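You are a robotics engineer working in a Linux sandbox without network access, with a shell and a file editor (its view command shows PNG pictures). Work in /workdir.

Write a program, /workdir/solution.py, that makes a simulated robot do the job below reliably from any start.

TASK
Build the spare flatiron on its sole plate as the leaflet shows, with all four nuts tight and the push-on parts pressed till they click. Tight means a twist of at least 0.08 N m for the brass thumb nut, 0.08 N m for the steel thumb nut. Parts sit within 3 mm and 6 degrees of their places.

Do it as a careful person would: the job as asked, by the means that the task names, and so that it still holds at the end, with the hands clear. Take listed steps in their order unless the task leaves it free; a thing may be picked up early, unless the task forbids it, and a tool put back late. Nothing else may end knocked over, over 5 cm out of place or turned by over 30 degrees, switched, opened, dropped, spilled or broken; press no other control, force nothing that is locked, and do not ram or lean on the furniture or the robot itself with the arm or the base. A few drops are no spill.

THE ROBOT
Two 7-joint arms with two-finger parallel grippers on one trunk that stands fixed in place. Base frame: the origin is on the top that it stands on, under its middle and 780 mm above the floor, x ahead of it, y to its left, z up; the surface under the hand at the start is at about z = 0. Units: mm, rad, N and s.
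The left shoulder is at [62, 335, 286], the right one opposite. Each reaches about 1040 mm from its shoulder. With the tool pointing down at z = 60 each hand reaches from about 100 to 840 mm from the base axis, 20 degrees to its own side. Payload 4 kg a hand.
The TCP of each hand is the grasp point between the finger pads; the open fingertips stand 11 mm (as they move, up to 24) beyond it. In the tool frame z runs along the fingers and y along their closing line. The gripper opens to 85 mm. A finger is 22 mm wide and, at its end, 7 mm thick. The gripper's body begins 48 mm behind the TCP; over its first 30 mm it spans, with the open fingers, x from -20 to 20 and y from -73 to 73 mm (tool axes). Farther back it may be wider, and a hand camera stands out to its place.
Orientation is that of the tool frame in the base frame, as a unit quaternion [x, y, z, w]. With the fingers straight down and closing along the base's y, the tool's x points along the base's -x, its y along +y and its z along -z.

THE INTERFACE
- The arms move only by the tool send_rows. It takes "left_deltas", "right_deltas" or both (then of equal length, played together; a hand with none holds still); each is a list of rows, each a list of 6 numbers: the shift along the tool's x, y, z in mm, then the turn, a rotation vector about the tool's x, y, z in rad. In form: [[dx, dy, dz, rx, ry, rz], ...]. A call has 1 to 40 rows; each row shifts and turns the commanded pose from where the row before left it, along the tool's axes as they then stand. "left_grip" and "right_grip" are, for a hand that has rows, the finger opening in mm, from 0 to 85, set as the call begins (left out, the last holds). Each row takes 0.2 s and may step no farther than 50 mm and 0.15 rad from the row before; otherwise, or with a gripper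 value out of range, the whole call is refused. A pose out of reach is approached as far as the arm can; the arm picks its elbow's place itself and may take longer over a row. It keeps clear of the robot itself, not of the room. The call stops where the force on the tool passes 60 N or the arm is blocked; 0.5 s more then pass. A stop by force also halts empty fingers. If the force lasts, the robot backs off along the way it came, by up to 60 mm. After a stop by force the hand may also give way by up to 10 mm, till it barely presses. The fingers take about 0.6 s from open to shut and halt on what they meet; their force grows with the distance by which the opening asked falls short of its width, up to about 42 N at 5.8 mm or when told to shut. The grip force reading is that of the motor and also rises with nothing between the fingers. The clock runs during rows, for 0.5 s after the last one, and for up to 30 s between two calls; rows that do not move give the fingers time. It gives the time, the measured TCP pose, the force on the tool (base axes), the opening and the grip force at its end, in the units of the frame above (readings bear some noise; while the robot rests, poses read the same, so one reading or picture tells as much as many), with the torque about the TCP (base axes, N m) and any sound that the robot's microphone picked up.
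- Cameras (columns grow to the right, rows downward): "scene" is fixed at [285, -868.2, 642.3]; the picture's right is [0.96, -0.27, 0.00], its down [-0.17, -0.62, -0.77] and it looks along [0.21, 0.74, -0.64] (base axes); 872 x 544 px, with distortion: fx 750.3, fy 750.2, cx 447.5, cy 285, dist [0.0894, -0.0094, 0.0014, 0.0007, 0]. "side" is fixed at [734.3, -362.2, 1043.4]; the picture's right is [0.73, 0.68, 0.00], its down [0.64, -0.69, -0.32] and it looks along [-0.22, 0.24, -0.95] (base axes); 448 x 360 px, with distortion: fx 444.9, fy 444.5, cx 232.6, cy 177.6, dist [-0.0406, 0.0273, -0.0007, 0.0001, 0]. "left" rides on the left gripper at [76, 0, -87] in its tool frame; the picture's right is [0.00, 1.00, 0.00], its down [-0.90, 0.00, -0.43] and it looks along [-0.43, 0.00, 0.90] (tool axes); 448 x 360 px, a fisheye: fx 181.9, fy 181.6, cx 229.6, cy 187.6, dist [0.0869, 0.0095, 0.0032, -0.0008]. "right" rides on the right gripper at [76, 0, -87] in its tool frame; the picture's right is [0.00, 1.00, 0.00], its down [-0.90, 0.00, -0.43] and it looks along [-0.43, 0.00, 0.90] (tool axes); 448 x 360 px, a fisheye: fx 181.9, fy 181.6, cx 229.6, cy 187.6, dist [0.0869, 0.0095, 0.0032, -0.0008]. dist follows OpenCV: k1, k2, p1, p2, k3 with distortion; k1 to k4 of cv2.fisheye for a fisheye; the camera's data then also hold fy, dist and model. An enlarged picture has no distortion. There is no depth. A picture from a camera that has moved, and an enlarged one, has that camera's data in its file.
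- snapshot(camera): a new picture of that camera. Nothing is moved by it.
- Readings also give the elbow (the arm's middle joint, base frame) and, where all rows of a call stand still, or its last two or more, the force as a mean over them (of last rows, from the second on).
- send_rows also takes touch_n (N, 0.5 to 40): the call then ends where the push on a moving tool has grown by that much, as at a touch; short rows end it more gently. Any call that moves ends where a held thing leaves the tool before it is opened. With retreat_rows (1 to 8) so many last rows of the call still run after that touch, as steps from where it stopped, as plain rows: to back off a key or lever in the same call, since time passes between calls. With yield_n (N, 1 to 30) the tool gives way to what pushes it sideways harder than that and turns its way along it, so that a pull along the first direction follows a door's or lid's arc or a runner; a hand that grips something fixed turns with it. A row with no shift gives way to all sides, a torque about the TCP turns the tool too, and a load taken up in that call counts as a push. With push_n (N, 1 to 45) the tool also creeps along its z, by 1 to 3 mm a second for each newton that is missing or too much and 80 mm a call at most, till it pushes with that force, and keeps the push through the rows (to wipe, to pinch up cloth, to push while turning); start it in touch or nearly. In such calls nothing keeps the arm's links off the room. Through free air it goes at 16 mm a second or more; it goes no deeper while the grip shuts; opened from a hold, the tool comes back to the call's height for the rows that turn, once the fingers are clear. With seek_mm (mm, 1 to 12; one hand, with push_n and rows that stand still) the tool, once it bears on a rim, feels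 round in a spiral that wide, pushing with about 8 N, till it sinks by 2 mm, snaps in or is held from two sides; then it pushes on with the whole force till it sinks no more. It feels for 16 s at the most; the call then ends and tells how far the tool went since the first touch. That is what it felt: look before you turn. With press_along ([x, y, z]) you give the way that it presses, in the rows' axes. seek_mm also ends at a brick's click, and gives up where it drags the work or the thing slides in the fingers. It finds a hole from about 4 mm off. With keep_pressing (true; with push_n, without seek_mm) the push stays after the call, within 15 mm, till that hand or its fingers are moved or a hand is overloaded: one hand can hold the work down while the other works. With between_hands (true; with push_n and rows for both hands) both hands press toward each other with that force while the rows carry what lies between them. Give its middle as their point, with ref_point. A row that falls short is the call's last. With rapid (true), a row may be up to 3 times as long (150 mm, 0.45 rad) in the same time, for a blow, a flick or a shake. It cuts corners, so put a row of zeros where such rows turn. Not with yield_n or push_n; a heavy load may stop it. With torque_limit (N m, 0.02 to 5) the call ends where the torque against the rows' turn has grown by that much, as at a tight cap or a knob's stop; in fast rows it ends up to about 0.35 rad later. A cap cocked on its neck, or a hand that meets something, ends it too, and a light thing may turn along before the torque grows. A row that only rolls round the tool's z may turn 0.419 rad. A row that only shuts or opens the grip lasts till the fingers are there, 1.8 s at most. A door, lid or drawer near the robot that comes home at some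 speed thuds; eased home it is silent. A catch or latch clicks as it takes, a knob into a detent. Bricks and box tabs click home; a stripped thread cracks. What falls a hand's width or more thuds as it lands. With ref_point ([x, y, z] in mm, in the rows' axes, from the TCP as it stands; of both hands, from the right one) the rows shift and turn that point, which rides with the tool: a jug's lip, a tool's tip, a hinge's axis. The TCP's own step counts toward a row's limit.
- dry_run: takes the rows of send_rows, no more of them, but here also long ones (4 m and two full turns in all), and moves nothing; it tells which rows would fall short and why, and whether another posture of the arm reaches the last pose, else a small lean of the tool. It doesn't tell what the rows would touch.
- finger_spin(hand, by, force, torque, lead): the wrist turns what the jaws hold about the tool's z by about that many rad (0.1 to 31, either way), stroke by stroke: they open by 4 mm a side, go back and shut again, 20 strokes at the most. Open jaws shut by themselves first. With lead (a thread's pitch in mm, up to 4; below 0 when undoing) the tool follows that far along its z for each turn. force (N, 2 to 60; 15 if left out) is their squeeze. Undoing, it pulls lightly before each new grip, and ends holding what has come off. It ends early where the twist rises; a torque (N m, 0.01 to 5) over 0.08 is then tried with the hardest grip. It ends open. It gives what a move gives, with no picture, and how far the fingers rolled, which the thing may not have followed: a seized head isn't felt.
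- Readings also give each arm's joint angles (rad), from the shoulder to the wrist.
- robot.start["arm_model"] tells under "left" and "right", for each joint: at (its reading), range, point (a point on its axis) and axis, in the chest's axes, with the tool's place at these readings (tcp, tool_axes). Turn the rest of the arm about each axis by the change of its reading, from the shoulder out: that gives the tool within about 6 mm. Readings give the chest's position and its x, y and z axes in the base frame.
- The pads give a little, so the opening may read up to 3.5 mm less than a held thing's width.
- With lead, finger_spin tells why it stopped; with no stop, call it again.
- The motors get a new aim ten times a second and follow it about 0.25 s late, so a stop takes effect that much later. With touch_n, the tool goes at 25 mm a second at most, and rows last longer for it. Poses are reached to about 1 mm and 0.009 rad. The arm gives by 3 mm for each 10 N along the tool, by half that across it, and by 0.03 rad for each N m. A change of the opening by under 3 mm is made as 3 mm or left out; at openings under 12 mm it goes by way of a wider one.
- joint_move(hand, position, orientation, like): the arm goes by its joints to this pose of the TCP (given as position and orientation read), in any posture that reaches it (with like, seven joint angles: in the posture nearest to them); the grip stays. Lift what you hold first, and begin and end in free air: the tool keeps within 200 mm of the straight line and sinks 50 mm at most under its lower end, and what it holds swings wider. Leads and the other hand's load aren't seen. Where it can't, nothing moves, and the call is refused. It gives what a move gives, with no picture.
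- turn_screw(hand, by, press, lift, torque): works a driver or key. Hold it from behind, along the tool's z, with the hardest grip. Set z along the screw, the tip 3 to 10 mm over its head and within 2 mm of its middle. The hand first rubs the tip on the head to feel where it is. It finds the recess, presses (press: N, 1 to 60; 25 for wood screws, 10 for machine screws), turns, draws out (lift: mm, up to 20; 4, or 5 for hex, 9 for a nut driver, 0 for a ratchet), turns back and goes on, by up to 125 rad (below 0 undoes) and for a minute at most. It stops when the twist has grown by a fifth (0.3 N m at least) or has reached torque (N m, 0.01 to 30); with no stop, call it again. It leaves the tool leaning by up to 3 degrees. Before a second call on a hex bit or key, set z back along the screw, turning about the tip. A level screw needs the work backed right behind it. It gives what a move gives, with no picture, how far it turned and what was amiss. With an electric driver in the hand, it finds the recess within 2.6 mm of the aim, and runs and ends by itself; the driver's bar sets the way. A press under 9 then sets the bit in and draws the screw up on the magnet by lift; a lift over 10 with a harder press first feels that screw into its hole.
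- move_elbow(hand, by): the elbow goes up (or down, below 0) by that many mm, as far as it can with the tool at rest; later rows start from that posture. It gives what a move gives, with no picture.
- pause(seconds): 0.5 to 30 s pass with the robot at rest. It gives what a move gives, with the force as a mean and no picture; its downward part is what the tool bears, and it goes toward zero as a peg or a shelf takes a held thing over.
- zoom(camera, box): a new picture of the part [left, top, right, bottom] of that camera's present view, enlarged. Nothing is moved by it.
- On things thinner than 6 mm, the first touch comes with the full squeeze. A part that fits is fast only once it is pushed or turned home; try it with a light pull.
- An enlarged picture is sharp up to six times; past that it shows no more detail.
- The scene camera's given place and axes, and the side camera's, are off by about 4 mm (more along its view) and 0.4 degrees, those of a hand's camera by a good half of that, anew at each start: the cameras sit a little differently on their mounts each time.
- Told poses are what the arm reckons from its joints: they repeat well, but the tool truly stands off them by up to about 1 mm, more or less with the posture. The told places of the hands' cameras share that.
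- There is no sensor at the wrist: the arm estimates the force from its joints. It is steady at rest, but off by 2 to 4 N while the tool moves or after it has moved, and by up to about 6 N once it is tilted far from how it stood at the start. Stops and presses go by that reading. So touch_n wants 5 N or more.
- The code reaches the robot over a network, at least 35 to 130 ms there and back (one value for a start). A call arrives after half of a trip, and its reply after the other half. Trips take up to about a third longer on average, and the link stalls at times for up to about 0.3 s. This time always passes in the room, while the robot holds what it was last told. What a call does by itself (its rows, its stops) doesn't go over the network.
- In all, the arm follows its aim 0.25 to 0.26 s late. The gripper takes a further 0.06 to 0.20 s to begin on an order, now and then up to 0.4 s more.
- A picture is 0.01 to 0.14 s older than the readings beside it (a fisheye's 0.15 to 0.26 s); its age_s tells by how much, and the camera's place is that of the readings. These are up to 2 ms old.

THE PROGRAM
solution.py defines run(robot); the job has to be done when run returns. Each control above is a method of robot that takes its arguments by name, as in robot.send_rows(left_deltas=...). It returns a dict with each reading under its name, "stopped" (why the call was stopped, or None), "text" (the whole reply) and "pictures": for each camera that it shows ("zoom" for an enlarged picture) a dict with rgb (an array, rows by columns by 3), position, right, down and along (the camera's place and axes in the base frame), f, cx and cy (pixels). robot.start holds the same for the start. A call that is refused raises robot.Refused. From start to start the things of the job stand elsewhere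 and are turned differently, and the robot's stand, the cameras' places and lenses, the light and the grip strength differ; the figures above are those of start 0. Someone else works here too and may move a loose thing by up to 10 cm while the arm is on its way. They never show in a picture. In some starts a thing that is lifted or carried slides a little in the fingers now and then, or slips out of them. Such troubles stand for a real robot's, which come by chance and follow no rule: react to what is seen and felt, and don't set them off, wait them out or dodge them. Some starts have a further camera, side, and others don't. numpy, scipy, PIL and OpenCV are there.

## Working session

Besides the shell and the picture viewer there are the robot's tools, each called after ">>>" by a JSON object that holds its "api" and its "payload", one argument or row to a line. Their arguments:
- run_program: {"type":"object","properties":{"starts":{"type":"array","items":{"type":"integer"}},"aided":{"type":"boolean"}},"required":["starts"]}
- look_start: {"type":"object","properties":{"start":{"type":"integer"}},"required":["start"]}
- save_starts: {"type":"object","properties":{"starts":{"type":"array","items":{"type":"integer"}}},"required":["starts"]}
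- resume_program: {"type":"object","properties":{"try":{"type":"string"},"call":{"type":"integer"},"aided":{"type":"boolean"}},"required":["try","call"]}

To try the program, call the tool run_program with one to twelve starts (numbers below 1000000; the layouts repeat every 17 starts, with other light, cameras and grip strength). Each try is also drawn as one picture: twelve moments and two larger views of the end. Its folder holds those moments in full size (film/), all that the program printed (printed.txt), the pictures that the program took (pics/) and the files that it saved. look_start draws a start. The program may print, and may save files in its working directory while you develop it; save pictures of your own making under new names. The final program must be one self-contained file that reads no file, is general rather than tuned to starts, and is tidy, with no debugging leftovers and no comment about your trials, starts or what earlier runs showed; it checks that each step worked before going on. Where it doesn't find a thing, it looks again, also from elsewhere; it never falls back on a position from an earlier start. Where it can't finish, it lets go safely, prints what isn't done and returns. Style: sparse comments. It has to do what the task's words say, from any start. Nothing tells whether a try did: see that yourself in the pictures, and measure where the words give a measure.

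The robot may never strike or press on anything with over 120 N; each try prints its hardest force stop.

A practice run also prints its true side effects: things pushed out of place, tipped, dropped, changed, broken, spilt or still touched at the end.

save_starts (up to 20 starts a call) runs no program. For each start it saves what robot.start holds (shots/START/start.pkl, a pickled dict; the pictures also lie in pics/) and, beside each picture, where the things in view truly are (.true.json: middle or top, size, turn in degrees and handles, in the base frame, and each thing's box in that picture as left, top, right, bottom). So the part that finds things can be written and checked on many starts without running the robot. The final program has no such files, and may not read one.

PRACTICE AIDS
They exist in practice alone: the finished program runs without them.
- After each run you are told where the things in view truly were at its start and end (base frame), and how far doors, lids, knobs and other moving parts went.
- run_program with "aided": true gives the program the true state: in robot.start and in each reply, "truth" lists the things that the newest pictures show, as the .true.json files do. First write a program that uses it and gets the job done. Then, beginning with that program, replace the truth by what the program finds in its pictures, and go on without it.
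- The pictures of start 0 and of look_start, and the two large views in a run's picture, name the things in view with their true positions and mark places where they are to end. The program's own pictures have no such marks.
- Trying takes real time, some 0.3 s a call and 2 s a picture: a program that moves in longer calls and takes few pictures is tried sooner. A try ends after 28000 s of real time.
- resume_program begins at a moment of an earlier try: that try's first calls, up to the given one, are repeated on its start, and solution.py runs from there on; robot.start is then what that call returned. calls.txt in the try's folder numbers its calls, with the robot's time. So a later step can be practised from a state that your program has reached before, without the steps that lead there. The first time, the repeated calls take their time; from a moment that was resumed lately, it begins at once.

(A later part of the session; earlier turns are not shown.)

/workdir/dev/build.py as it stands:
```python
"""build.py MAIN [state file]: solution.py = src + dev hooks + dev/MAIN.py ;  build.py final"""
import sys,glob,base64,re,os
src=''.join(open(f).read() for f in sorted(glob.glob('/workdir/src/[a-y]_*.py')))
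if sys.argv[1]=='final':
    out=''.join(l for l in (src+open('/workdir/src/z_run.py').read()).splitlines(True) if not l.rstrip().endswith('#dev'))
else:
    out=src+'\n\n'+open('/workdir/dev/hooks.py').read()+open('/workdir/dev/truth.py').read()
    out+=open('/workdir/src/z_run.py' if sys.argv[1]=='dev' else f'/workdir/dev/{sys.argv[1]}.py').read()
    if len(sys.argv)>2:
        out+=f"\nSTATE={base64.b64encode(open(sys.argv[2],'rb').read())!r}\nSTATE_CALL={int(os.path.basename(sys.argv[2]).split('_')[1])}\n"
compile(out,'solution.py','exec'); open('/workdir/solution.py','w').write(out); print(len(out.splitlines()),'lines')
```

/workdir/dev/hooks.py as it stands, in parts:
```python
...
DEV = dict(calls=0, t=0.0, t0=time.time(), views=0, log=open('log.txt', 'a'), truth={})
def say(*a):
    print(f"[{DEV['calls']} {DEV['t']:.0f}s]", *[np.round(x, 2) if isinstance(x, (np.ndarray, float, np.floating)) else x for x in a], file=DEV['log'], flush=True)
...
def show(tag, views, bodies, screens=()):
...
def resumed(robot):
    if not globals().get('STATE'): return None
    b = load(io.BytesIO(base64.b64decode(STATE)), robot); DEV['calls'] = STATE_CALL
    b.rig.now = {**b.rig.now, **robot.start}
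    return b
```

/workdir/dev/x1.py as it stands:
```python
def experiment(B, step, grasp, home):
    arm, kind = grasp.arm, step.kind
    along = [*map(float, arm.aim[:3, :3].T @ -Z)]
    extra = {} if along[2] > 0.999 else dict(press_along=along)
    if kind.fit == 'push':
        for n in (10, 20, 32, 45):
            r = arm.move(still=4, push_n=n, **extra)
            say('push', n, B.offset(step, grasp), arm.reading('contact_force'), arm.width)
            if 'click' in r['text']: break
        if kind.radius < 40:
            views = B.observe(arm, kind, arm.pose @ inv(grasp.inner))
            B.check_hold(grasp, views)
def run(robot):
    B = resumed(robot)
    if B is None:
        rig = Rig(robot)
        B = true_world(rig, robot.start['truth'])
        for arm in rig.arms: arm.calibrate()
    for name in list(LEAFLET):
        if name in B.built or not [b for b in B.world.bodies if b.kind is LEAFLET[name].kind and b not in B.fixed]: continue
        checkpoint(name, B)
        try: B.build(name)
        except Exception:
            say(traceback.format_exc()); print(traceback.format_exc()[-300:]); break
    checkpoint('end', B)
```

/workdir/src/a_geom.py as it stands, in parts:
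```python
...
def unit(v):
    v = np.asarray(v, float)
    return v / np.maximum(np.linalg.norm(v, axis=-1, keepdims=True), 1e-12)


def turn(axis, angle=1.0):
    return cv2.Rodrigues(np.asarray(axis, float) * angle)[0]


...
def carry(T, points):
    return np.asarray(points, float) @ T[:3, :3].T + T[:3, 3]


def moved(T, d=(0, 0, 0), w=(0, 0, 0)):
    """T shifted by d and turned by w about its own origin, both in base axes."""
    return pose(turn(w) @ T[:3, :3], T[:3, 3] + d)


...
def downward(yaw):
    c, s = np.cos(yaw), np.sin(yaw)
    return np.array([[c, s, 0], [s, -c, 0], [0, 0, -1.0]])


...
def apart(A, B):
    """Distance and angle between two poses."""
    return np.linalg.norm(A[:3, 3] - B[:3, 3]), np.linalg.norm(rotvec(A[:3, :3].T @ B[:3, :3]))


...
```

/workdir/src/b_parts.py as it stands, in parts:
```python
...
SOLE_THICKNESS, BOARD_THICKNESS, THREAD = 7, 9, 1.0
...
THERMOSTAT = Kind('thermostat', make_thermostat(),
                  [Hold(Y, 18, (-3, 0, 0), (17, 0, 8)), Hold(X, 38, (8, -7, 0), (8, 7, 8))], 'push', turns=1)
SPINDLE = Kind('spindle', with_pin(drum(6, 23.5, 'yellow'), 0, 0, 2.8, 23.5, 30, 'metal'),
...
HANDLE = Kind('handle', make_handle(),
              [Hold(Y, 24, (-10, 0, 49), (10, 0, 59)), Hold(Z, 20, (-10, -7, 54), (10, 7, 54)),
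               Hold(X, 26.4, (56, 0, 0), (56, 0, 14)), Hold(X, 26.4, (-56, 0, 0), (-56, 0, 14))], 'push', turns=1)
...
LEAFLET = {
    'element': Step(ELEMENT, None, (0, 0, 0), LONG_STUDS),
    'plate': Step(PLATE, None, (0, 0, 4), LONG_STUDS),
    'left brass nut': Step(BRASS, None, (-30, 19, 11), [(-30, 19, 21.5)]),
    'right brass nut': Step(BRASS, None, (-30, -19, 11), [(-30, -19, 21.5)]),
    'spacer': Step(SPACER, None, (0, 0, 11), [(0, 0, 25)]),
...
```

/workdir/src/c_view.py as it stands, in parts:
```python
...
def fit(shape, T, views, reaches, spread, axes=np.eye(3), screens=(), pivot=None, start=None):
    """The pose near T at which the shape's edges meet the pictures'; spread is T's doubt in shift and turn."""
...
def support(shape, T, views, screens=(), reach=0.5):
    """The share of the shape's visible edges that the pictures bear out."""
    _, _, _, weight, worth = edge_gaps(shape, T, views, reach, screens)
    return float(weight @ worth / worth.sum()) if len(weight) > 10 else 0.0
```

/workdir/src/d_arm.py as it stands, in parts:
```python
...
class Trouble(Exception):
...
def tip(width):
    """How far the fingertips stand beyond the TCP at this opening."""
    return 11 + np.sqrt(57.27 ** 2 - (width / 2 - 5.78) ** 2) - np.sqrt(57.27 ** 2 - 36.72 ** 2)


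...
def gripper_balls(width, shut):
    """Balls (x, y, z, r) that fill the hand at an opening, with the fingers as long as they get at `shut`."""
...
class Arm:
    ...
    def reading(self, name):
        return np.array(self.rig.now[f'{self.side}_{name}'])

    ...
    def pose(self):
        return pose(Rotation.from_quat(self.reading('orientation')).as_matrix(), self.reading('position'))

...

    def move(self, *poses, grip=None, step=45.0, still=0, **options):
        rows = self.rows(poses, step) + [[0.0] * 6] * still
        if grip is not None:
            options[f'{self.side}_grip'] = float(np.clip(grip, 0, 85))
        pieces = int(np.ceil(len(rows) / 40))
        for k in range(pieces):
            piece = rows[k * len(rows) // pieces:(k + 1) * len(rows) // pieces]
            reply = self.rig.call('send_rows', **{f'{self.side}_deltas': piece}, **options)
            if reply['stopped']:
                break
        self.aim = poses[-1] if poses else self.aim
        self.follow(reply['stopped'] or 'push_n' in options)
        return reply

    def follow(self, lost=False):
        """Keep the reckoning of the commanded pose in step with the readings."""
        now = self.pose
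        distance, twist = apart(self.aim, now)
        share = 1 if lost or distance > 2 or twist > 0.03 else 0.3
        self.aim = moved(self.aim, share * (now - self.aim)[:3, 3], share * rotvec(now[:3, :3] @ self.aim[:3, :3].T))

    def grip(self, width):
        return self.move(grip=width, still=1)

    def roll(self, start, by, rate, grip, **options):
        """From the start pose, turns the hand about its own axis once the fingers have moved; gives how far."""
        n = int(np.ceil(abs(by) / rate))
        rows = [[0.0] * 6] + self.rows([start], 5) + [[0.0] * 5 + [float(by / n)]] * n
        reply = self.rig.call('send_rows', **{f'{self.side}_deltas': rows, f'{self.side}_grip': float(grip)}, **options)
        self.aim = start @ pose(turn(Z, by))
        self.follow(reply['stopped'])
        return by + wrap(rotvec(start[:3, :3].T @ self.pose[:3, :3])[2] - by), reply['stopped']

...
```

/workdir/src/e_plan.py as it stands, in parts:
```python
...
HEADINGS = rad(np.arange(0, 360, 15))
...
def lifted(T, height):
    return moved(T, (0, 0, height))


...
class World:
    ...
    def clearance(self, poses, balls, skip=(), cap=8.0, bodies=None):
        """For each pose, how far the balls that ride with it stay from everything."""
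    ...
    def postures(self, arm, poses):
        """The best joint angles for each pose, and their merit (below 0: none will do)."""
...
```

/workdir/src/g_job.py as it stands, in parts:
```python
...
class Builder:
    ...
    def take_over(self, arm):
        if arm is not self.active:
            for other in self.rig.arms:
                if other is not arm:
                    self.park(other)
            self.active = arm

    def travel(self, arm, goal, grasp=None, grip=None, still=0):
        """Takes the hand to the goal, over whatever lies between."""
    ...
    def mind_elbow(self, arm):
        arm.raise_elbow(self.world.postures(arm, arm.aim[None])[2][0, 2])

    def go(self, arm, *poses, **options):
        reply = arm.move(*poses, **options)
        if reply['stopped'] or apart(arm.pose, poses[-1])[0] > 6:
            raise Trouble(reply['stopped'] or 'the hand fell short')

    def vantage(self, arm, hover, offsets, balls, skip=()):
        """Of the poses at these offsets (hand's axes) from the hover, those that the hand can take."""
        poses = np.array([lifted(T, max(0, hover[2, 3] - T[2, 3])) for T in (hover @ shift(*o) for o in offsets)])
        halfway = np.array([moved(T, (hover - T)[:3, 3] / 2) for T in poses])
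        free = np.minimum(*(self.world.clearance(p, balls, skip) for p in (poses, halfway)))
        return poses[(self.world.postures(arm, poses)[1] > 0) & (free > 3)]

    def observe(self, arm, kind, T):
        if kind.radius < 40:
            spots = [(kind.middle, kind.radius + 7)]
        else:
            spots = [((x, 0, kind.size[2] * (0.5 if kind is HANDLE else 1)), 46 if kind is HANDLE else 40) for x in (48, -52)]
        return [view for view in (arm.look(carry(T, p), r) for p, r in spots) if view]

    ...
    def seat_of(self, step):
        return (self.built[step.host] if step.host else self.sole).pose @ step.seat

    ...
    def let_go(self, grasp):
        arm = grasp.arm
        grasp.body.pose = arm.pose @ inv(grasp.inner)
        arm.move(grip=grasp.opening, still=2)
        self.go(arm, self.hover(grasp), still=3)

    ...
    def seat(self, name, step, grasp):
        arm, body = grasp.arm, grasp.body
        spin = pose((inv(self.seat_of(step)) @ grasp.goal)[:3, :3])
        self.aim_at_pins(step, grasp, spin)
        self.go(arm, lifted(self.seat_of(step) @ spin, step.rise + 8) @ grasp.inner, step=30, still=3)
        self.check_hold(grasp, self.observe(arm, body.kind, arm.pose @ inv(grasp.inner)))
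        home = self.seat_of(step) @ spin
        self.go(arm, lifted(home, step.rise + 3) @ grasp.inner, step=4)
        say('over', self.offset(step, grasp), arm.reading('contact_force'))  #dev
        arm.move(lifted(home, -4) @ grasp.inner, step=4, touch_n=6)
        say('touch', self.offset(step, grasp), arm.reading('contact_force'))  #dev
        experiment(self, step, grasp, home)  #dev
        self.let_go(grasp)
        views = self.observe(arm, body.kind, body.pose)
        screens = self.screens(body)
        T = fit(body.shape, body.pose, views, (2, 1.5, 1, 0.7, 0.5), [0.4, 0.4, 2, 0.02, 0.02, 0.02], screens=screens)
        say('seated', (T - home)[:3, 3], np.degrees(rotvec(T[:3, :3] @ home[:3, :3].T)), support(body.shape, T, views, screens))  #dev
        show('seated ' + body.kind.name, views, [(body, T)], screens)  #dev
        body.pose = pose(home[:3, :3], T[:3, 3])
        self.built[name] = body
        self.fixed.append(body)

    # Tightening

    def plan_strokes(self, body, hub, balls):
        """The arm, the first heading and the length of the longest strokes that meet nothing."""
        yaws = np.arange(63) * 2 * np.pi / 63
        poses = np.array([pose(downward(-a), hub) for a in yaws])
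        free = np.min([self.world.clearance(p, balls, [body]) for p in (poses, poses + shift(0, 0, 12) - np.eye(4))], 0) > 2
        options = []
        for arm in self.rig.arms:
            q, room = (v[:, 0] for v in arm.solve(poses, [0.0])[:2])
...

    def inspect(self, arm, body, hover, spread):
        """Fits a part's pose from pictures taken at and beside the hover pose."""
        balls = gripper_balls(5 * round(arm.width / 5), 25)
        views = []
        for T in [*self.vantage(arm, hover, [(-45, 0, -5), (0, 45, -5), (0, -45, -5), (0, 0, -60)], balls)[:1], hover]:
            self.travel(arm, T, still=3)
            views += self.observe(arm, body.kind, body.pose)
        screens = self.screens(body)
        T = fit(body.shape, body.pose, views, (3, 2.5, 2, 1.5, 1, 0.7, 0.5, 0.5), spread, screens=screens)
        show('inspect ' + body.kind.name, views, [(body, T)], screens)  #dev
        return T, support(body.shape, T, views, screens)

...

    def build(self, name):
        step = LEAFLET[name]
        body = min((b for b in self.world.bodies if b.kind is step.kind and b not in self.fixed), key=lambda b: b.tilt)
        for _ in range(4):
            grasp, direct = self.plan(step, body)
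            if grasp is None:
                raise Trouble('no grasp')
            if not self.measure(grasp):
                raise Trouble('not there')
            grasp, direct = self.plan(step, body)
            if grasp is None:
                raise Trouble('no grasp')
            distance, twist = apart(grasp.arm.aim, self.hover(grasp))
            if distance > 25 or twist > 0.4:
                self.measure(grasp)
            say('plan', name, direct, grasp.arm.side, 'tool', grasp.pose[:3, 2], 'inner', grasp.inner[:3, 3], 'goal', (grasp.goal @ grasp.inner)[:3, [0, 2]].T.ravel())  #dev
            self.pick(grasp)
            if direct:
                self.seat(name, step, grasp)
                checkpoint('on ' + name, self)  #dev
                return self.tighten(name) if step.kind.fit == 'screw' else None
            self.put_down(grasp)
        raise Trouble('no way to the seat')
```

```bash
cd /workdir && grep -v -E 'views #|  reply' runs/015_start0/log.txt | cut -c1-150 | sed -n '1,75p'; echo; grep -v 'views #' runs/015_start1/log.txt | cut -c1-200 | tail -16 | head -7;  tail -3 runs/015_start1/trace.txt | cut -c1-330
```

```text
[9 6s] calibration right [ 1.32  1.47 -1.91] [0.06 0.01 0.09] 0.91
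[18 12s] calibration left [ 1.34 -1.15  0.07] [ 0.09 -0.08 -0.21] 0.86
[18 12s] ===== element real 15 cpu 1
[29 31s] measure heating element [0.4  0.08 0.11] [ 0.12  0.2  -0.01] [0.94]
[29 31s] plan element True left tool [-0.  0. -1.] inner [-23.     0.    20.83] goal [-0.71 -0.71  0.    0.    0.   -1.  ]
[32 36s] grip 56.0 41.5 [ 0.1 -0.5  0.8] [0.25 0.15 0.04]
[39 42s] pins [ 0.55  0.19 -0.07] [0.   0.   0.01] 0.86
[42 44s] held [0.07 0.04 0.12] [-0.2  -0.11 -0.11] 0.86 56.0
[42 44s] held [0.07 0.   0.15] [-0.57 -0.14 -0.1 ] 0.87 56.0
[43 45s] over [-0.08 -0.   62.64] [ 1.1 -0.9 -0.5]
[44 49s] touch [ 0.29 -0.66 -0.12] [ 1.  -0.7  0.7]
[48 52s] seated [ 0.07 -0.83  0.25] [0.11 0.07 0.25] 0.94
[48 52s] ===== on element real 85 cpu 2
[48 52s] ===== plate real 85 cpu 2
[55 56s] measure pressure plate [ 0.72  0.03 -0.88] [0.13 0.07 0.04] [0.92]
[55 56s] plan plate True left tool [-0.  0. -1.] inner [-23.    -0.    20.83] goal [-0.71 -0.71  0.   -0.    0.   -1.  ]
[58 60s] grip 56.0 41.4 [ 0.1 -1.4  1.1] [-0.41  0.15 -0.64]
[65 66s] pins [-0.26 -0.16  0.05] [ 0.    0.   -0.02] 0.85
[68 69s] held [-0.08  0.03  0.08] [-0.03 -0.14 -0.18] 0.85 56.0
[68 69s] held [-0.09  0.02  0.1 ] [-0.11 -0.15 -0.19] 0.85 56.0
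[69 70s] over [ 0.1   0.09 59.04] [ 0.4 -0.2 -2.2]
[70 74s] touch [-0.27 -0.18 -0.74] [ 0.8 -0.6 -0.8]
[74 76s] seated [-0.42 -0.05 -0.41] [0.27 0.27 0.12] 0.88
[74 76s] ===== on plate real 133 cpu 3
[74 76s] ===== left brass nut real 133 cpu 3
[83 95s] measure brass nut [-0.04  0.35 -0.03] [-0.89  0.38 -2.3 ] [0.76]
[83 95s] plan left brass nut True right tool [ 0.  0. -1.] inner [ 1.53  1.29 25.78] goal [-0.71  0.71  0.   -0.    0.   -1.  ]
[86 99s] grip 16.0 42.1 [-0.8  1.4 -1.6] [-0.13  0.46  0.15]
[91 109s] pins [-0.17  0.07 -0.41] [-0. -0.  0.] 0.74
[93 111s] held [ 0.04  0.02 -0.07] [ 0.01 -0.17 -0.  ] 0.9 16.0
[93 111s] held [ 0.27  0.02 -0.4 ] [ 0.13 -0.18 -0.25] 0.9 16.0
[94 112s] over [-0.2   0.64 13.36] [-0.3  2.4 -1.6]
[95 113s] touch [ 0.28 -0.21  5.56] [ 0.4  1.5 -0.3]
[98 116s] seated [0.18 0.02 5.06] [ 0.07 -0.09  0.21] 0.79
[98 116s] ===== on left brass nut real 186 cpu 4
[98 116s] strokes right -222.86 1.99
[107 124s] nut [ 0.37 -0.27  5.1 ] 0.77 False
[109 129s] stroke 30.82 2.0 False [-0.25 -0.12 -0.04] [-0.9  3.2 -0.4] 15.7 593.9
[111 135s] stroke 28.82 2.0 False [-0.41  0.13 -0.05] [-1.2  3.  -2.7] 15.1 595.1
[113 140s] stroke 26.82 2.0 False [-0.25  0.4   0.06] [ 1.5  1.6 -2.1] 16.0 595.1
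[115 146s] stroke 24.82 1.99 False [-0.35  0.18  0.07] [-0.1  1.4 -0.4] 14.8 595.1
[117 152s] stroke 22.83 2.0 False [-0.42 -0.28 -0.15] [-1.4  2.4 -0.8] 16.0 595.0
[119 158s] stroke 20.82 1.99 False [-0.43  0.28 -0.1 ] [ 0.5  1.5 -2.7] 14.8 594.8
[121 163s] stroke 18.83 2.0 False [-0.2  -0.06 -0.03] [-4.   1.7  0. ] 16.0 595.1
[123 169s] stroke 16.83 2.0 False [-0.45  0.05 -0.12] [ 0.1  1.9 -1.3] 14.8 594.1
[125 174s] stroke 14.83 1.99 False [-0.07  0.   -0.04] [-2.9  1.4 -0.9] 16.0 594.1
[127 180s] stroke 12.84 1.99 False [-0.51  0.12  0.06] [-2.6  2.3 -0.6] 14.8 595.0
[129 187s] stroke 10.84 2.0 False [-0.26  0.45  0.04] [ 1.2  1.5 -2. ] 16.0 594.1
[131 193s] stroke 8.84 1.99 False [-0.32 -0.18 -0.15] [-1.9  1.9  1.6] 14.8 598.0
[133 198s] stroke 6.85 2.0 False [-0.19  0.2   0.11] [-1.4  0.1 -0.2] 16.0 596.9
[135 204s] stroke 4.85 2.0 False [-0.53 -0.01 -0.1 ] [ 0.   3.2 -0.2] 14.8 597.0
[137 210s] stroke 2.84 2.0 False [-0.4  -0.02  0.01] [-2.2  1.8 -1.6] 16.0 596.9
[139 215s] stroke 0.85 2.0 False [-0.49 -0.11 -0.06] [-0.5  2.7 -0.6] 14.8 597.0
[141 221s] stroke -1.15 1.2 False [-0.26 -0.17  0.04] [-0.6  1.7 -0.8] 16.0 601.3
[144 228s] stroke -2.36 1.2 False [-0.34 -0.09 -0.15] [-1.   1.2 -1.7] 14.8 599.9
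[147 236s] stroke -3.56 1.17 True [-0.25  0.08  0.15] [-1.4  0.6 -1.6] 16.0 601.3
[150 245s] stroke -4.72 0.6 False [-0.28  0.13 -0.02] [0.  1.9 0.6] 14.8 598.9
[153 252s] stroke -5.32 1.2 False [-0.13  0.25 -0.12] [-2.1  0.4  0.9] 15.7 600.9
[156 259s] stroke -6.52 1.2 False [-0.23  0.2  -0.17] [-0.5  1.1 -0.7] 16.0 600.0
[159 265s] stroke -7.72 0.34 True [-0.41  0.17 -0.06] [-0.1  1.7 -0.4] 15.1 598.0
[162 272s] stroke -8.07 0.6 False [-0.26  0.1   0.06] [ 0.2  0.5 -0.8] 16.0 599.0
[165 278s] stroke -8.67 1.2 False [-0.16  0.02 -0.08] [-0.2  0.8  2.3] 14.8 599.9
[168 286s] stroke -9.87 1.19 False [-0.28 -0.31  0.1 ] [-2.   0.5 -1.2] 14.8 600.1
[179 297s] nut [ 1.63 -1.93  4.7 ] 0.25 False
[181 302s] stroke 28.27 1.99 False [-0.13  0.14  0.13] [-2.5  2.4 -0.9] 15.1 597.1
[183 307s] stroke 26.27 1.99 False [-0.21  0.06 -0.01] [-4.3  4.8  0.9] 15.1 597.9
[185 313s] stroke 24.28 1.99 False [-0.02  0.37  0.04] [-1.9  3.  -0.8] 15.1 598.2
[187 319s] stroke 22.29 2.0 False [-0.29 -0.01 -0.05] [-3.3  5.5  0.3] 15.1 596.8
[189 325s] stroke 20.28 2.0 False [-0.15  0.42  0.23] [-3.5  5.   0.2] 15.1 597.0
[191 331s] stroke 18.28 2.0 False [-0.15 -0.17  0.14] [-3.3  5.1  0.1] 14.8 598.0
[193 337s] stroke 16.28 1.99 False [-0.1   0.02  0.02] [-5.1  6.4  0.4] 14.8 598.1
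[195 343s] stroke 14.29 2.0 False [-0.16  0.16 -0.05] [-5.8  8.1  1.1] 14.8 598.0
[197 350s] stroke 12.29 1.98 False [-0.13 -0.01  0.09] [-6.1  7.7 -1.6] 14.8 597.1
[199 356s] stroke 10.31 2.0 False [-0.06 -0.02 -0.04] [-6.   7.4  0.5] 14.8 597.1
[201 362s] stroke 8.31 1.99 False [0.35 0.1  0.06] [-5.8  4.9 -0.1] 14.8 597.1

[73 75s] ===== left brass nut real 143 cpu 3
[82 93s] measure brass nut [0.53 0.82 0.41] [ 0.25 -0.07 -0.94] [0.79]
[82 93s] plan left brass nut True right tool [ 0.  0. -1.] inner [ 0.    0.   25.28] goal [-0.26 -0.97 -0.   -0.    0.   -1.  ]
[84 96s]    reply send_rows {'right_deltas': '6 rows', 'touch_n': 8} | stopped in row 6 (right hand): the force on the tool changed by as much as was asked; the  | 
[84 96s] Traceback (most recent call last):
  File "solution.py", line 1510, in run
    try: B.build(name)
82 92.6 real 160 cpu 3 zoom {'camera': 'right', 'box': [212, 176, 248, 213]} -> None None None None None None {}
83 94.2 real 162 cpu 4 send_rows {'right_deltas': '2 rows', 'right_grip': 26.0} -> None [545.8, -259.8, 51.0] [0.1, 0.1, 0.0] 25.3 [0.157, 0.738, 0.026, 1.684, -0.03, 0.717, -1.684] [341.1, -291.0, 597.1] {}
84 96.1 real 167 cpu 4 send_rows {'right_deltas': '6 rows', 'touch_n': 8} -> stopped in row 6 (right hand): the force on the tool changed by as much as was asked; the commanded pose now lies on the row's line, as far along as the tool got [545.8, -259.6, 33.2] [-0.6, 1.5, 0.2] 25.3 [0.157, 0.771, 0.028, 1.691, -0.035, 0.679, -1.
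```

```bash
cd /workdir && grep -ci -E "crack|sound|heard" runs/015_start0/trace.txt; python3 - <<'EOF'
p='/workdir/src/g_job.py'; s=open(p).read()
a=s.index("    def inspect("); b=s.index("    def build(self, name):")
s=s[:a]+'''    def inspect(self, arm, body, hover, guesses, spread):
        """Fits a part's pose from pictures taken at and beside the hover pose."""
        balls = gripper_balls(5 * round(arm.width / 5), 25)
        views = []
        for T in [*self.vantage(arm, hover, [(-45, 0, -5), (0, 45, -5), (0, -45, -5), (0, 0, -60)], balls)[:1], hover]:
            self.travel(arm, T, still=3)
            views += self.observe(arm, body.kind, body.pose)
        screens = self.screens(body)
        fits = [fit(body.shape, T, views, (3, 2.5, 2, 1.5, 1, 0.7, 0.5, 0.5), spread, screens=screens) for T in guesses]
        scores = [support(body.shape, T, views, screens) for T in fits]
        show('inspect ' + body.kind.name, views, [(body, fits[np.argmax(scores)])], screens)  #dev
        return fits[np.argmax(scores)], max(scores)

    def tighten(self, name):
        """Turns the nut a turn farther than its height allows; it is tight when it has stayed behind, at its seat."""
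        step, body = LEAFLET[name], self.built[name]
        width, seat = step.kind.holds[0].width, self.seat_of(step)
        opening, level = width + 8, seat[2, 3] + 2 + tip(width)
        arm, yaw, stroke = self.plan_strokes(body, np.r_[body.pose[:2, 3], level], gripper_balls(opening, width))
        self.take_over(arm)
        say('strokes', arm.side, np.degrees(yaw), stroke)  #dev
        due = np.inf
        for _ in range(4):
            start = pose(downward(yaw), np.r_[body.pose[:2, 3], level])
            hover = lifted(start, step.kind.size[2] + 14)
            self.travel(arm, hover, grip=opening)
            guesses = [lifted(seat, h) for h in (0, 2.5, 5)]
            body.pose, score = self.inspect(arm, body, hover, guesses, [2, 2, 3, 1e-3, 1e-3, 1e-3])
            height = (body.pose - seat)[2, 3]
            say('nut', (body.pose - seat)[:3, 3], score, due)  #dev
            if due + 0.5 < height < 1.2:
                return
            start[:2, 3] = body.pose[:2, 3]
            self.go(arm, start, step=6)
            due, gone = -1.0, 0.0
            while height - gone * THREAD / (2 * np.pi) > due:
                turned = arm.roll(start, stroke, 0.3, width - 3)[0]
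                arm.roll(start @ pose(turn(Z, turned)), -turned, 0.3, opening)
                self.mind_elbow(arm)
                gone += max(turned, 0.3)
            arm.roll(start, min(stroke, 0.9), 0.06, 0)
            twist_test(self, arm, width)  #dev
            arm.move(grip=opening, still=4)
            self.go(arm, lifted(arm.aim, hover[2, 3] - level), step=15)
        raise Trouble('the nut did not come tight')

'''+s[b:]
open(p,'w').write(s)
p='/workdir/dev/build.py'; s=open(p).read()
s=s.replace("STATE_CALL={int(os.path.basename(sys.argv[2]).split('_')[1])}","STATE_CALL={int(sys.argv[3] if len(sys.argv)>3 else os.path.basename(sys.argv[2]).split('_')[1])}")
open(p,'w').write(s)
p='/workdir/dev/hooks.py'; s=open(p).read()
s=s.replace("    b.rig.now = {**b.rig.now, **robot.start}\n","    b.rig.now = {**b.rig.now, **robot.start}\n    for arm in b.rig.arms: arm.follow()\n")
open(p,'w').write(s)
p='/workdir/dev/x1.py'; s=open(p).read()
s=s.replace("def run(robot):",'''def twist_test(B, arm, width):
    if DEV.get('twisted'): return
    DEV['twisted'] = 1
    for sign in (1, -1):
        out = []
        for k in range(14 if sign > 0 else 2):
            arm.move(arm.aim @ pose(turn(Z, sign * 0.025)), still=0)
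            out.append((arm.reading('wrist_torque')[2], arm.width))
        say('twist', sign, np.array(out).T)
    arm.move(arm.aim @ pose(turn(Z, 0.2)), step=1)
def run(robot):''')
s=s.replace("    for name in list(LEAFLET):","    if 'left brass nut' in B.built and len(B.built) == 3:\n        arm = B.active; arm.move(lifted(arm.aim, 25)); B.tighten('left brass nut')\n    for name in list(LEAFLET):")
open(p,'w').write(s)
EOF
python3 dev/build.py x1 runs/015_start0/state_0098_on_left_brass_nut.pkl 138
```

```text
0
1521 lines
```

>>> {"api": "resume_program", "payload": {
  "try": "015_start0",
  "call": 138,
  "aided": true
}}

```text
start 0: the program ran to its end; ended at 586 s after 212 calls; force stops 0; side effects: none; picture: runs/016_start0/film.png
truly, at the start (base frame, mm): beige heating element middle [244.0, -152.0, 18.0], turned 45.0 degrees; black pressure plate middle [304.0, -212.0, 20.0], turned 45.0 degrees; white ceramic spacer middle [337.0, -335.0, 13.0], turned 78.0 degrees; blue thermostat middle [603.0, -173.0, 18.0], turned -135.0 degrees; brown terminal block middle [228.0, -281.0, 19.0], turned 79.0 degrees; shiny iron cover middle [618.0, 200.0, 29.0], turned 45.0 degrees; red iron deck middle [677.0, 125.0, 21.0], turned 45.0 degrees; brass thumb nut middle [342.0, -425.0, 7.0], turned -43.0 degrees; brass thumb nut middle [473.0, -131.0, 14.0], turned -100.0 degrees; yellow spindle middle [264.0, -375.0, 6.0], turned 78.0 degrees; green thermal fuse middle [525.0, -243.0, 16.0], turned -163.0 degrees; steel thumb nut middle [392.0, -366.0, 15.0], turned 103.0 degrees; steel thumb nut middle [452.0, -254.0, 15.0], turned 120.0 degrees; black temperature knob middle [408.0, -141.0, 15.0], turned -61.0 degrees; red iron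 handle middle [749.0, -26.0, 22.0], turned -129.0 degrees; small pilot bulb middle [616.0, 16.0, 15.0], turned -102.0 degrees
truly, at the end (base frame, mm): beige heating element middle [478.0, -25.0, 18.0], turned 45.0 degrees; black pressure plate middle [477.0, -25.0, 23.0], turned 44.0 degrees; white ceramic spacer middle [478.0, -25.0, 31.0], turned 19.0 degrees; blue thermostat middle [485.0, -18.0, 44.0], turned 44.0 degrees; brown terminal block middle [228.0, -281.0, 19.0], turned 79.0 degrees; shiny iron cover middle [618.0, 200.0, 29.0], turned 45.0 degrees; red iron deck middle [677.0, 125.0, 21.0], turned 45.0 degrees; brass thumb nut middle [470.0, -59.0, 32.0], turned 42.0 degrees; brass thumb nut middle [443.0, -32.0, 32.0], turned -96.0 degrees; yellow spindle middle [264.0, -375.0, 6.0], turned 78.0 degrees; green thermal fuse middle [525.0, -243.0, 16.0], turned -163.0 degrees; steel thumb nut middle [392.0, -366.0, 15.0], turned 103.0 degrees; steel thumb nut middle [452.0, -254.0, 15.0], turned 120.0 degrees; black temperature knob middle [408.0, -141.0, 15.0], turned -61.0 degrees; red iron handle middle [749.0, -26.0, 22.0], turned -129.0 degrees; small pilot bulb middle [615.0, 14.0, 15.0], turned -114.0 degrees
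sp)
    ~~~~~~~~~~~^^^^^^^
  File "solution.py", line 1229, in let_go
    self.go(arm, self.hover(grasp), still=3)
    ~~~~~~~^^^^^^^^^^^^^^^^^^^^^^^^^^^^^^^^^
  File "solution.py", line 1060, in go
    raise Trouble(reply['stopped'] or 'the hand fell short')
<run_path>.Trouble: the hand fell short
```

```bash
cd /workdir && grep -v -E 'views #|the force on the tool changed' runs/016_start0/log.txt | cut -c1-260
```

```text
[139 213s] strokes right -222.86 1.99
[147 220s] nut [0.63 0.3  2.32] 0.81 inf
[185 301s] twist 1 [[ 0.05  0.03  0.01  0.06 -0.05  0.01  0.01 -0.09 -0.11 -0.14 -0.11 -0.14 -0.12 -0.14]
 [16.   16.   16.   16.   16.   16.   15.7  15.7  15.7  15.7  15.7  15.1  15.1  15.1 ]]
[187 302s] twist -1 [[-0.29 -0.35]
 [15.1  15.1 ]]
[199 316s] nut [0.74 0.53 0.18] 0.78 -1.0
[199 316s] ===== right brass nut real 637 cpu 2
[205 326s] measure brass nut [ 0.01 -0.03  0.15] [ 131.92 -121.68    0.03] [0.56 0.52]
[211 337s] measure brass nut [ 0.31  0.44 -0.02] [-0.15  0.13 -0.63] [0.82]
[211 337s] plan right brass nut False right tool [ 0.57  0.61 -0.56] inner [ -0.   -16.61  22.48] goal [-0.41  0.72 -0.56  0.28 -0.48 -0.83]
[214 341s] grip 14.8 41.4 [1.6 1.1 1.4] [0.51 0.32 0.3 ]
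[221 354s] held [0.23 0.03 0.14] [ 0.08 -0.29 -0.05] 0.94 14.8
[221 354s] held [-0.26 -0.04  0.78] [ 0.67 -0.63 -0.56] 0.96 14.8
[229 364s] measure brass nut [ 0.07  0.44 -0.04] [-0.15  0.05 -0.71] [0.82]
[229 364s] plan right brass nut True right tool [ 0. -0. -1.] inner [ 0.   -0.   25.78] goal [ 0.87 -0.5  -0.   -0.    0.   -1.  ]
[232 368s] grip 16.0 41.6 [-0.7 -0.1 -1.4] [-0.4   0.15  0.43]
[237 376s] pins [0.15 0.49 0.01] [ 0.  0. -0.] 0.79
[239 378s] held [ 0.22  0.01 -0.11] [-0.01 -0.34 -0.  ] 0.81 15.7
[239 378s] held [ 0.7   0.03 -0.77] [-0.11 -0.24 -0.05] 0.82 15.7
[240 379s] over [ 0.22  0.08 13.18] [ 0.4  2.  -0.7]
[241 380s] touch [ 0.17 -0.1   5.58] [-0.2  1.7 -0.4]
[244 383s] seated [ 0.38 -0.09  5.77] [ 0.18 -0.26  0.04] 0.72
[244 383s] ===== on right brass nut real 724 cpu 5
[244 383s] strokes right -291.43 2.09
[253 396s] nut [ 0.11 -0.23  5.48] 0.79 inf
[305 529s] nut [-0.19 -0.62  0.21] 0.79 -1.0
[305 529s] ===== spacer real 1076 cpu 6
[311 538s] measure spacer [-0.81 -0.22  0.09] [-0.93  0.07  0.71] [0.84]
[311 538s] plan spacer True right tool [ 0.  0. -1.] inner [ 0.    0.   25.31] goal [ 0.97  0.26 -0.   -0.    0.   -1.  ]
[314 542s] grip 14.3 41.5 [ 0.5  1.1 -0.2] [-0.34  0.21  0.1 ]
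[319 549s] pins [ 0.46 -0.45  0.66] [ 0.  0. -0.] 0.71
[321 550s] held [ 0.12 -0.02 -0.04] [-0.01 -1.31 -0.  ] 0.77 14.3
[321 550s] held [ 0.2  -0.01 -0.23] [ 0.11 -2.83 -0.18] 0.8 14.3
[322 551s] over [ 0.46 -0.12 17.41] [ 0.  -0.9  0.5]
[323 554s] touch [-0.08 -0.07 -0.19] [ 0.  -0.1  0.9]
[326 556s] seated [ 0.34 -0.11 -0.42] [-0.21  1.17  0.02] 0.85
[326 556s] ===== on spacer real 1114 cpu 7
[326 556s] ===== thermostat real 1114 cpu 7
[331 560s] measure thermostat [-0.54 -0.33 -0.18] [ 0.    0.39 -0.09] [0.86]
[331 560s] plan thermostat True right tool [-0.  0. -1.] inner [ 7.    0.   26.23] goal [-0.71 -0.71  0.   -0.    0.   -1.  ]
[334 564s] grip 17.9 41.8 [ 1.1 -0.4  0.1] [ 0.32 -0.14 -0.25]
[339 573s] pins [ 0.08 -0.19  0.07] [-0.   -0.   -0.59] 0.65
[341 574s] held [ 0.39 -0.    0.12] [ 0.01 -0.19  0.1 ] 0.84 17.9
[341 574s] held [ 0.39 -0.01  0.14] [ 0.08 -0.2   0.13] 0.84 17.9
[342 576s] over [-0.28  0.08  9.68] [ 1.   0.  -1.7]
[343 577s] touch [ 0.42  0.28 -0.52] [ 1.3 -0.1  0.7]
[344 578s]    reply send_rows {'right_deltas': '4 rows', 'push_n': 10} |  | 
[344 578s] push 10 [ 0.62  0.58 -0.62] [ 0.3 -1.3  9.5] 17.9
[345 580s]    reply send_rows {'right_deltas': '4 rows', 'push_n': 20} |  | 
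[345 580s] push 20 [ 0.85  0.65 -0.74] [-2.  -2.2 20.5] 17.9
[346 581s]    reply send_rows {'right_deltas': '4 rows', 'push_n': 32} |  | 
[346 581s] push 32 [ 0.98  0.85 -1.49] [-5.2 -4.9 30.1] 17.9
[347 583s]    reply send_rows {'right_deltas': '4 rows', 'push_n': 45} |  | 
[347 583s] push 45 [ 1.99  1.62 -6.78] [-8.9 -6.7 43.4] 17.9
[348 583s] held [-0.4   0.04 -0.43] [-0.01 -0.93 -0.02] 0.43 17.9
[348 583s] held [ 2.49  0.03 -3.23] [ 0.16 -2.59 -0.07] 0.51 17.9
[350 586s] Traceback (most recent call last):
  File "solution.py", line 1515, in run
    try: B.build(name)
         ~~~~~~~^^^^^^
  File "solution.py", line 1382, in build
    self.seat(name, step, grasp)
    ~~~~~~~~~^^^^^^^^^^^^^^^^^^^
  File "solution.py", line 1288, in seat
    self.let_go(grasp)
    ~~~~~~~~~~~^^^^^^^
  File "solution.py", line 1229, in let_go
    self.go(arm, self.hover(grasp), still=3)
    ~~~~~~~^^^^^^^^^^^^^^^^^^^^^^^^^^^^^^^^^
  File "solution.py", line 1060, in go
    raise Trouble(reply['stopped'] or 'the hand fell short')
<run_path>.Trouble: the hand fell short

[350 586s] ===== end real 1191 cpu 8
```

```bash
cd /workdir
python3 - <<'EOF'
p='/workdir/src/d_arm.py'; s=open(p).read()
s=s.replace("    def move(self, *poses, grip=None, step=45.0, still=0, **options):","    def move(self, *poses, grip=None, step=45.0, still=0, loaded=False, **options):")
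s=s.replace("        self.follow(reply['stopped'] or 'push_n' in options)\n","        if reply['stopped'] or not loaded:\n            self.follow(reply['stopped'] or 'push_n' in options)\n")
s=s.replace('''    def roll(self, start''','''    def press(self, forces):
        """Pushes down with each force in turn, steering the side load to nothing; tells whether it clicked."""
        rest, zero = self.aim, self.reading('contact_force')
        load, give, clicked = np.zeros(3), 0.33, False
        slant = -0.14 * unit((rest[:3, 3] - self.shoulder) * [1, 1, 0]) - Z
        for force in forces:
            depth = np.clip((force - load[2]) * give, 0, 8)
            reply = self.move(moved(self.aim, depth * slant + load * [0.12, 0.12, 0]), step=1.5, still=2, loaded=True)
            load = self.reading('contact_force') - zero
            clicked = 'click' in reply['text']
            say('press', force, load, (self.aim - rest)[:3, 3], (self.pose - rest)[:3, 3], self.width, clicked)  #dev
            if clicked or reply['stopped'] or self.pose[2, 3] < rest[2, 3] - 12:
                break
            if load[2] > 8:
                give = np.clip((self.aim - self.pose)[2, 3] / -load[2], 0.15, 0.55)
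        self.move(pose(rest[:3, :3], np.r_[rest[:2, 3], self.pose[2, 3]]), step=4, still=1)
        return clicked

    def roll(self, start''')
open(p,'w').write(s)
p='/workdir/src/b_parts.py'; s=open(p).read()
s=s.replace("(8, 7, 8))], 'push', turns=1)","(8, 7, 8))], turns=1)")
open(p,'w').write(s)
p='/workdir/src/g_job.py'; s=open(p).read()
s=s.replace("        experiment(self, step, grasp, home)  #dev\n        self.let_go(grasp)\n","        clicked = body.kind.fit == 'push' and arm.press((8, 16, 24))\n        self.let_go(grasp)\n        if body.kind.fit == 'push' and not clicked:\n            clicked = self.press_home(arm, body)\n")
s=s.replace('''    # Tightening
''','''    def press_home(self, arm, body):
        """Presses on the part's top with the shut fingertips."""
        top = body.shape.corners[:, 2].max() if body.kind is not HANDLE else 64
        point = np.r_[carry(body.pose, (0, 0, 0))[:2], carry(body.pose, (0, 0, top))[2] + tip(0)]
        poses = np.array([pose(downward(a), point) for a in HEADINGS])
        merit = self.world.postures(arm, poses)[1] + self.world.clearance(poses, gripper_balls(0, 0), [body], 4) / 4
        merit -= [0.2 * apart(arm.aim, T)[1] for T in poses]
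        T = poses[merit.argmax()]
        self.travel(arm, lifted(T, 25), grip=arm.width)
        self.go(arm, lifted(T, 8), grip=0, step=6, still=2)
        arm.move(lifted(T, -6), step=3, touch_n=6)
        say('top', (arm.pose - T)[:3, 3])  #dev
        clicked = arm.press((12, 22, 32, 42, 50))
        self.go(arm, lifted(T, 25), step=10)
        arm.move(grip=40, still=3)
        return clicked

    # Tightening
''')
open(p,'w').write(s)
p='/workdir/dev/x1.py'; s=open(p).read()
s=s[s.index('def twist_test'):]
s=s.replace("for sign in (1, -1):","for sign in (1,):").replace("sign * 0.025","0.06").replace("    arm.move(arm.aim @ pose(turn(Z, 0.2)), step=1)\n","")
s=s.replace("    if DEV.get('twisted'): return\n    DEV['twisted'] = 1\n","    if DEV.get('twisted') == width: return\n    DEV['twisted'] = width\n    arm.move(grip=width + 8, still=3); arm.roll(arm.aim, -0.9, 0.3, width + 8); arm.grip(0)\n")
s=s.replace("    if 'left brass nut' in B.built and len(B.built) == 3:\n        arm = B.active; arm.move(lifted(arm.aim, 25)); B.tighten('left brass nut')\n","")
open(p,'w').write(s)
EOF
sed -n '/^343 /p' runs/016_start0/trace.txt | cut -c 250-500; python3 dev/build.py x1 runs/016_start0/state_0326_thermostat.pkl
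```

```text
 -19.7, 61.4] [1.3, -0.1, 0.7] 17.9 [1.145, 0.949, 0.935, 1.567, -0.84, 1.068, -2.346] [210.1, -18.9, 526.1] {}
1545 lines
```

>>> {"api": "resume_program", "payload": {
  "try": "016_start0",
  "call": 326,
  "aided": true
}}

```text
start 0: the program ran to its end; ended at 1311 s after 454 calls; force stops 0; side effects: none; picture: runs/017_start0/film.png
truly, at the start (base frame, mm): beige heating element middle [244.0, -152.0, 18.0], turned 45.0 degrees; black pressure plate middle [304.0, -212.0, 20.0], turned 45.0 degrees; white ceramic spacer middle [337.0, -335.0, 13.0], turned 78.0 degrees; blue thermostat middle [603.0, -173.0, 18.0], turned -135.0 degrees; brown terminal block middle [228.0, -281.0, 19.0], turned 79.0 degrees; shiny iron cover middle [618.0, 200.0, 29.0], turned 45.0 degrees; red iron deck middle [677.0, 125.0, 21.0], turned 45.0 degrees; brass thumb nut middle [342.0, -425.0, 7.0], turned -43.0 degrees; brass thumb nut middle [473.0, -131.0, 14.0], turned -100.0 degrees; yellow spindle middle [264.0, -375.0, 6.0], turned 78.0 degrees; green thermal fuse middle [525.0, -243.0, 16.0], turned -163.0 degrees; steel thumb nut middle [392.0, -366.0, 15.0], turned 103.0 degrees; steel thumb nut middle [452.0, -254.0, 15.0], turned 120.0 degrees; black temperature knob middle [408.0, -141.0, 15.0], turned -61.0 degrees; red iron handle middle [749.0, -26.0, 22.0], turned -129.0 degrees; small pilot bulb middle [616.0, 16.0, 15.0], turned -102.0 degrees
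truly, at the end (base frame, mm): beige heating element middle [478.0, -25.0, 18.0], turned 45.0 degrees; black pressure plate middle [478.0, -25.0, 23.0], turned 44.0 degrees; white ceramic spacer middle [478.0, -25.0, 31.0], turned 18.0 degrees; blue thermostat middle [484.0, -19.0, 44.0], turned 45.0 degrees; brown terminal block middle [422.0, -80.0, 26.0], turned 44.0 degrees; shiny iron cover middle [481.0, -23.0, 36.0], turned 44.0 degrees; red iron deck middle [474.0, -30.0, 61.0], turned 44.0 degrees; brass thumb nut middle [470.0, -59.0, 32.0], turned 42.0 degrees; yellow spindle middle [478.0, -24.0, 61.0], turned 64.0 degrees; green thermal fuse middle [422.0, -80.0, 36.0], turned -6.0 degrees; steel thumb nut middle [518.0, 14.0, 71.0], turned -4.0 degrees; steel thumb nut middle [438.0, -64.0, 71.0], turned 105.0 degrees; black temperature knob middle [478.0, -24.0, 75.0], turned -31.0 degrees; red iron handle middle [644.0, 135.0, 51.0], turned -169.0 degrees; small pilot bulb middle [615.0, 14.0, 15.0], turned -114.0 degrees; orange lamp lens middle [789.0, 158.0, 19.0], turned 160.0 degrees
Traceback (most recent call last):
  File "solution.py", line 1539, in run
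    try: B.build(name)
         ~~~~~~~^^^^^^
  File "solution.py", line 1410, in build
    raise Trouble('not there')
<run_path>.Trouble: not there
```

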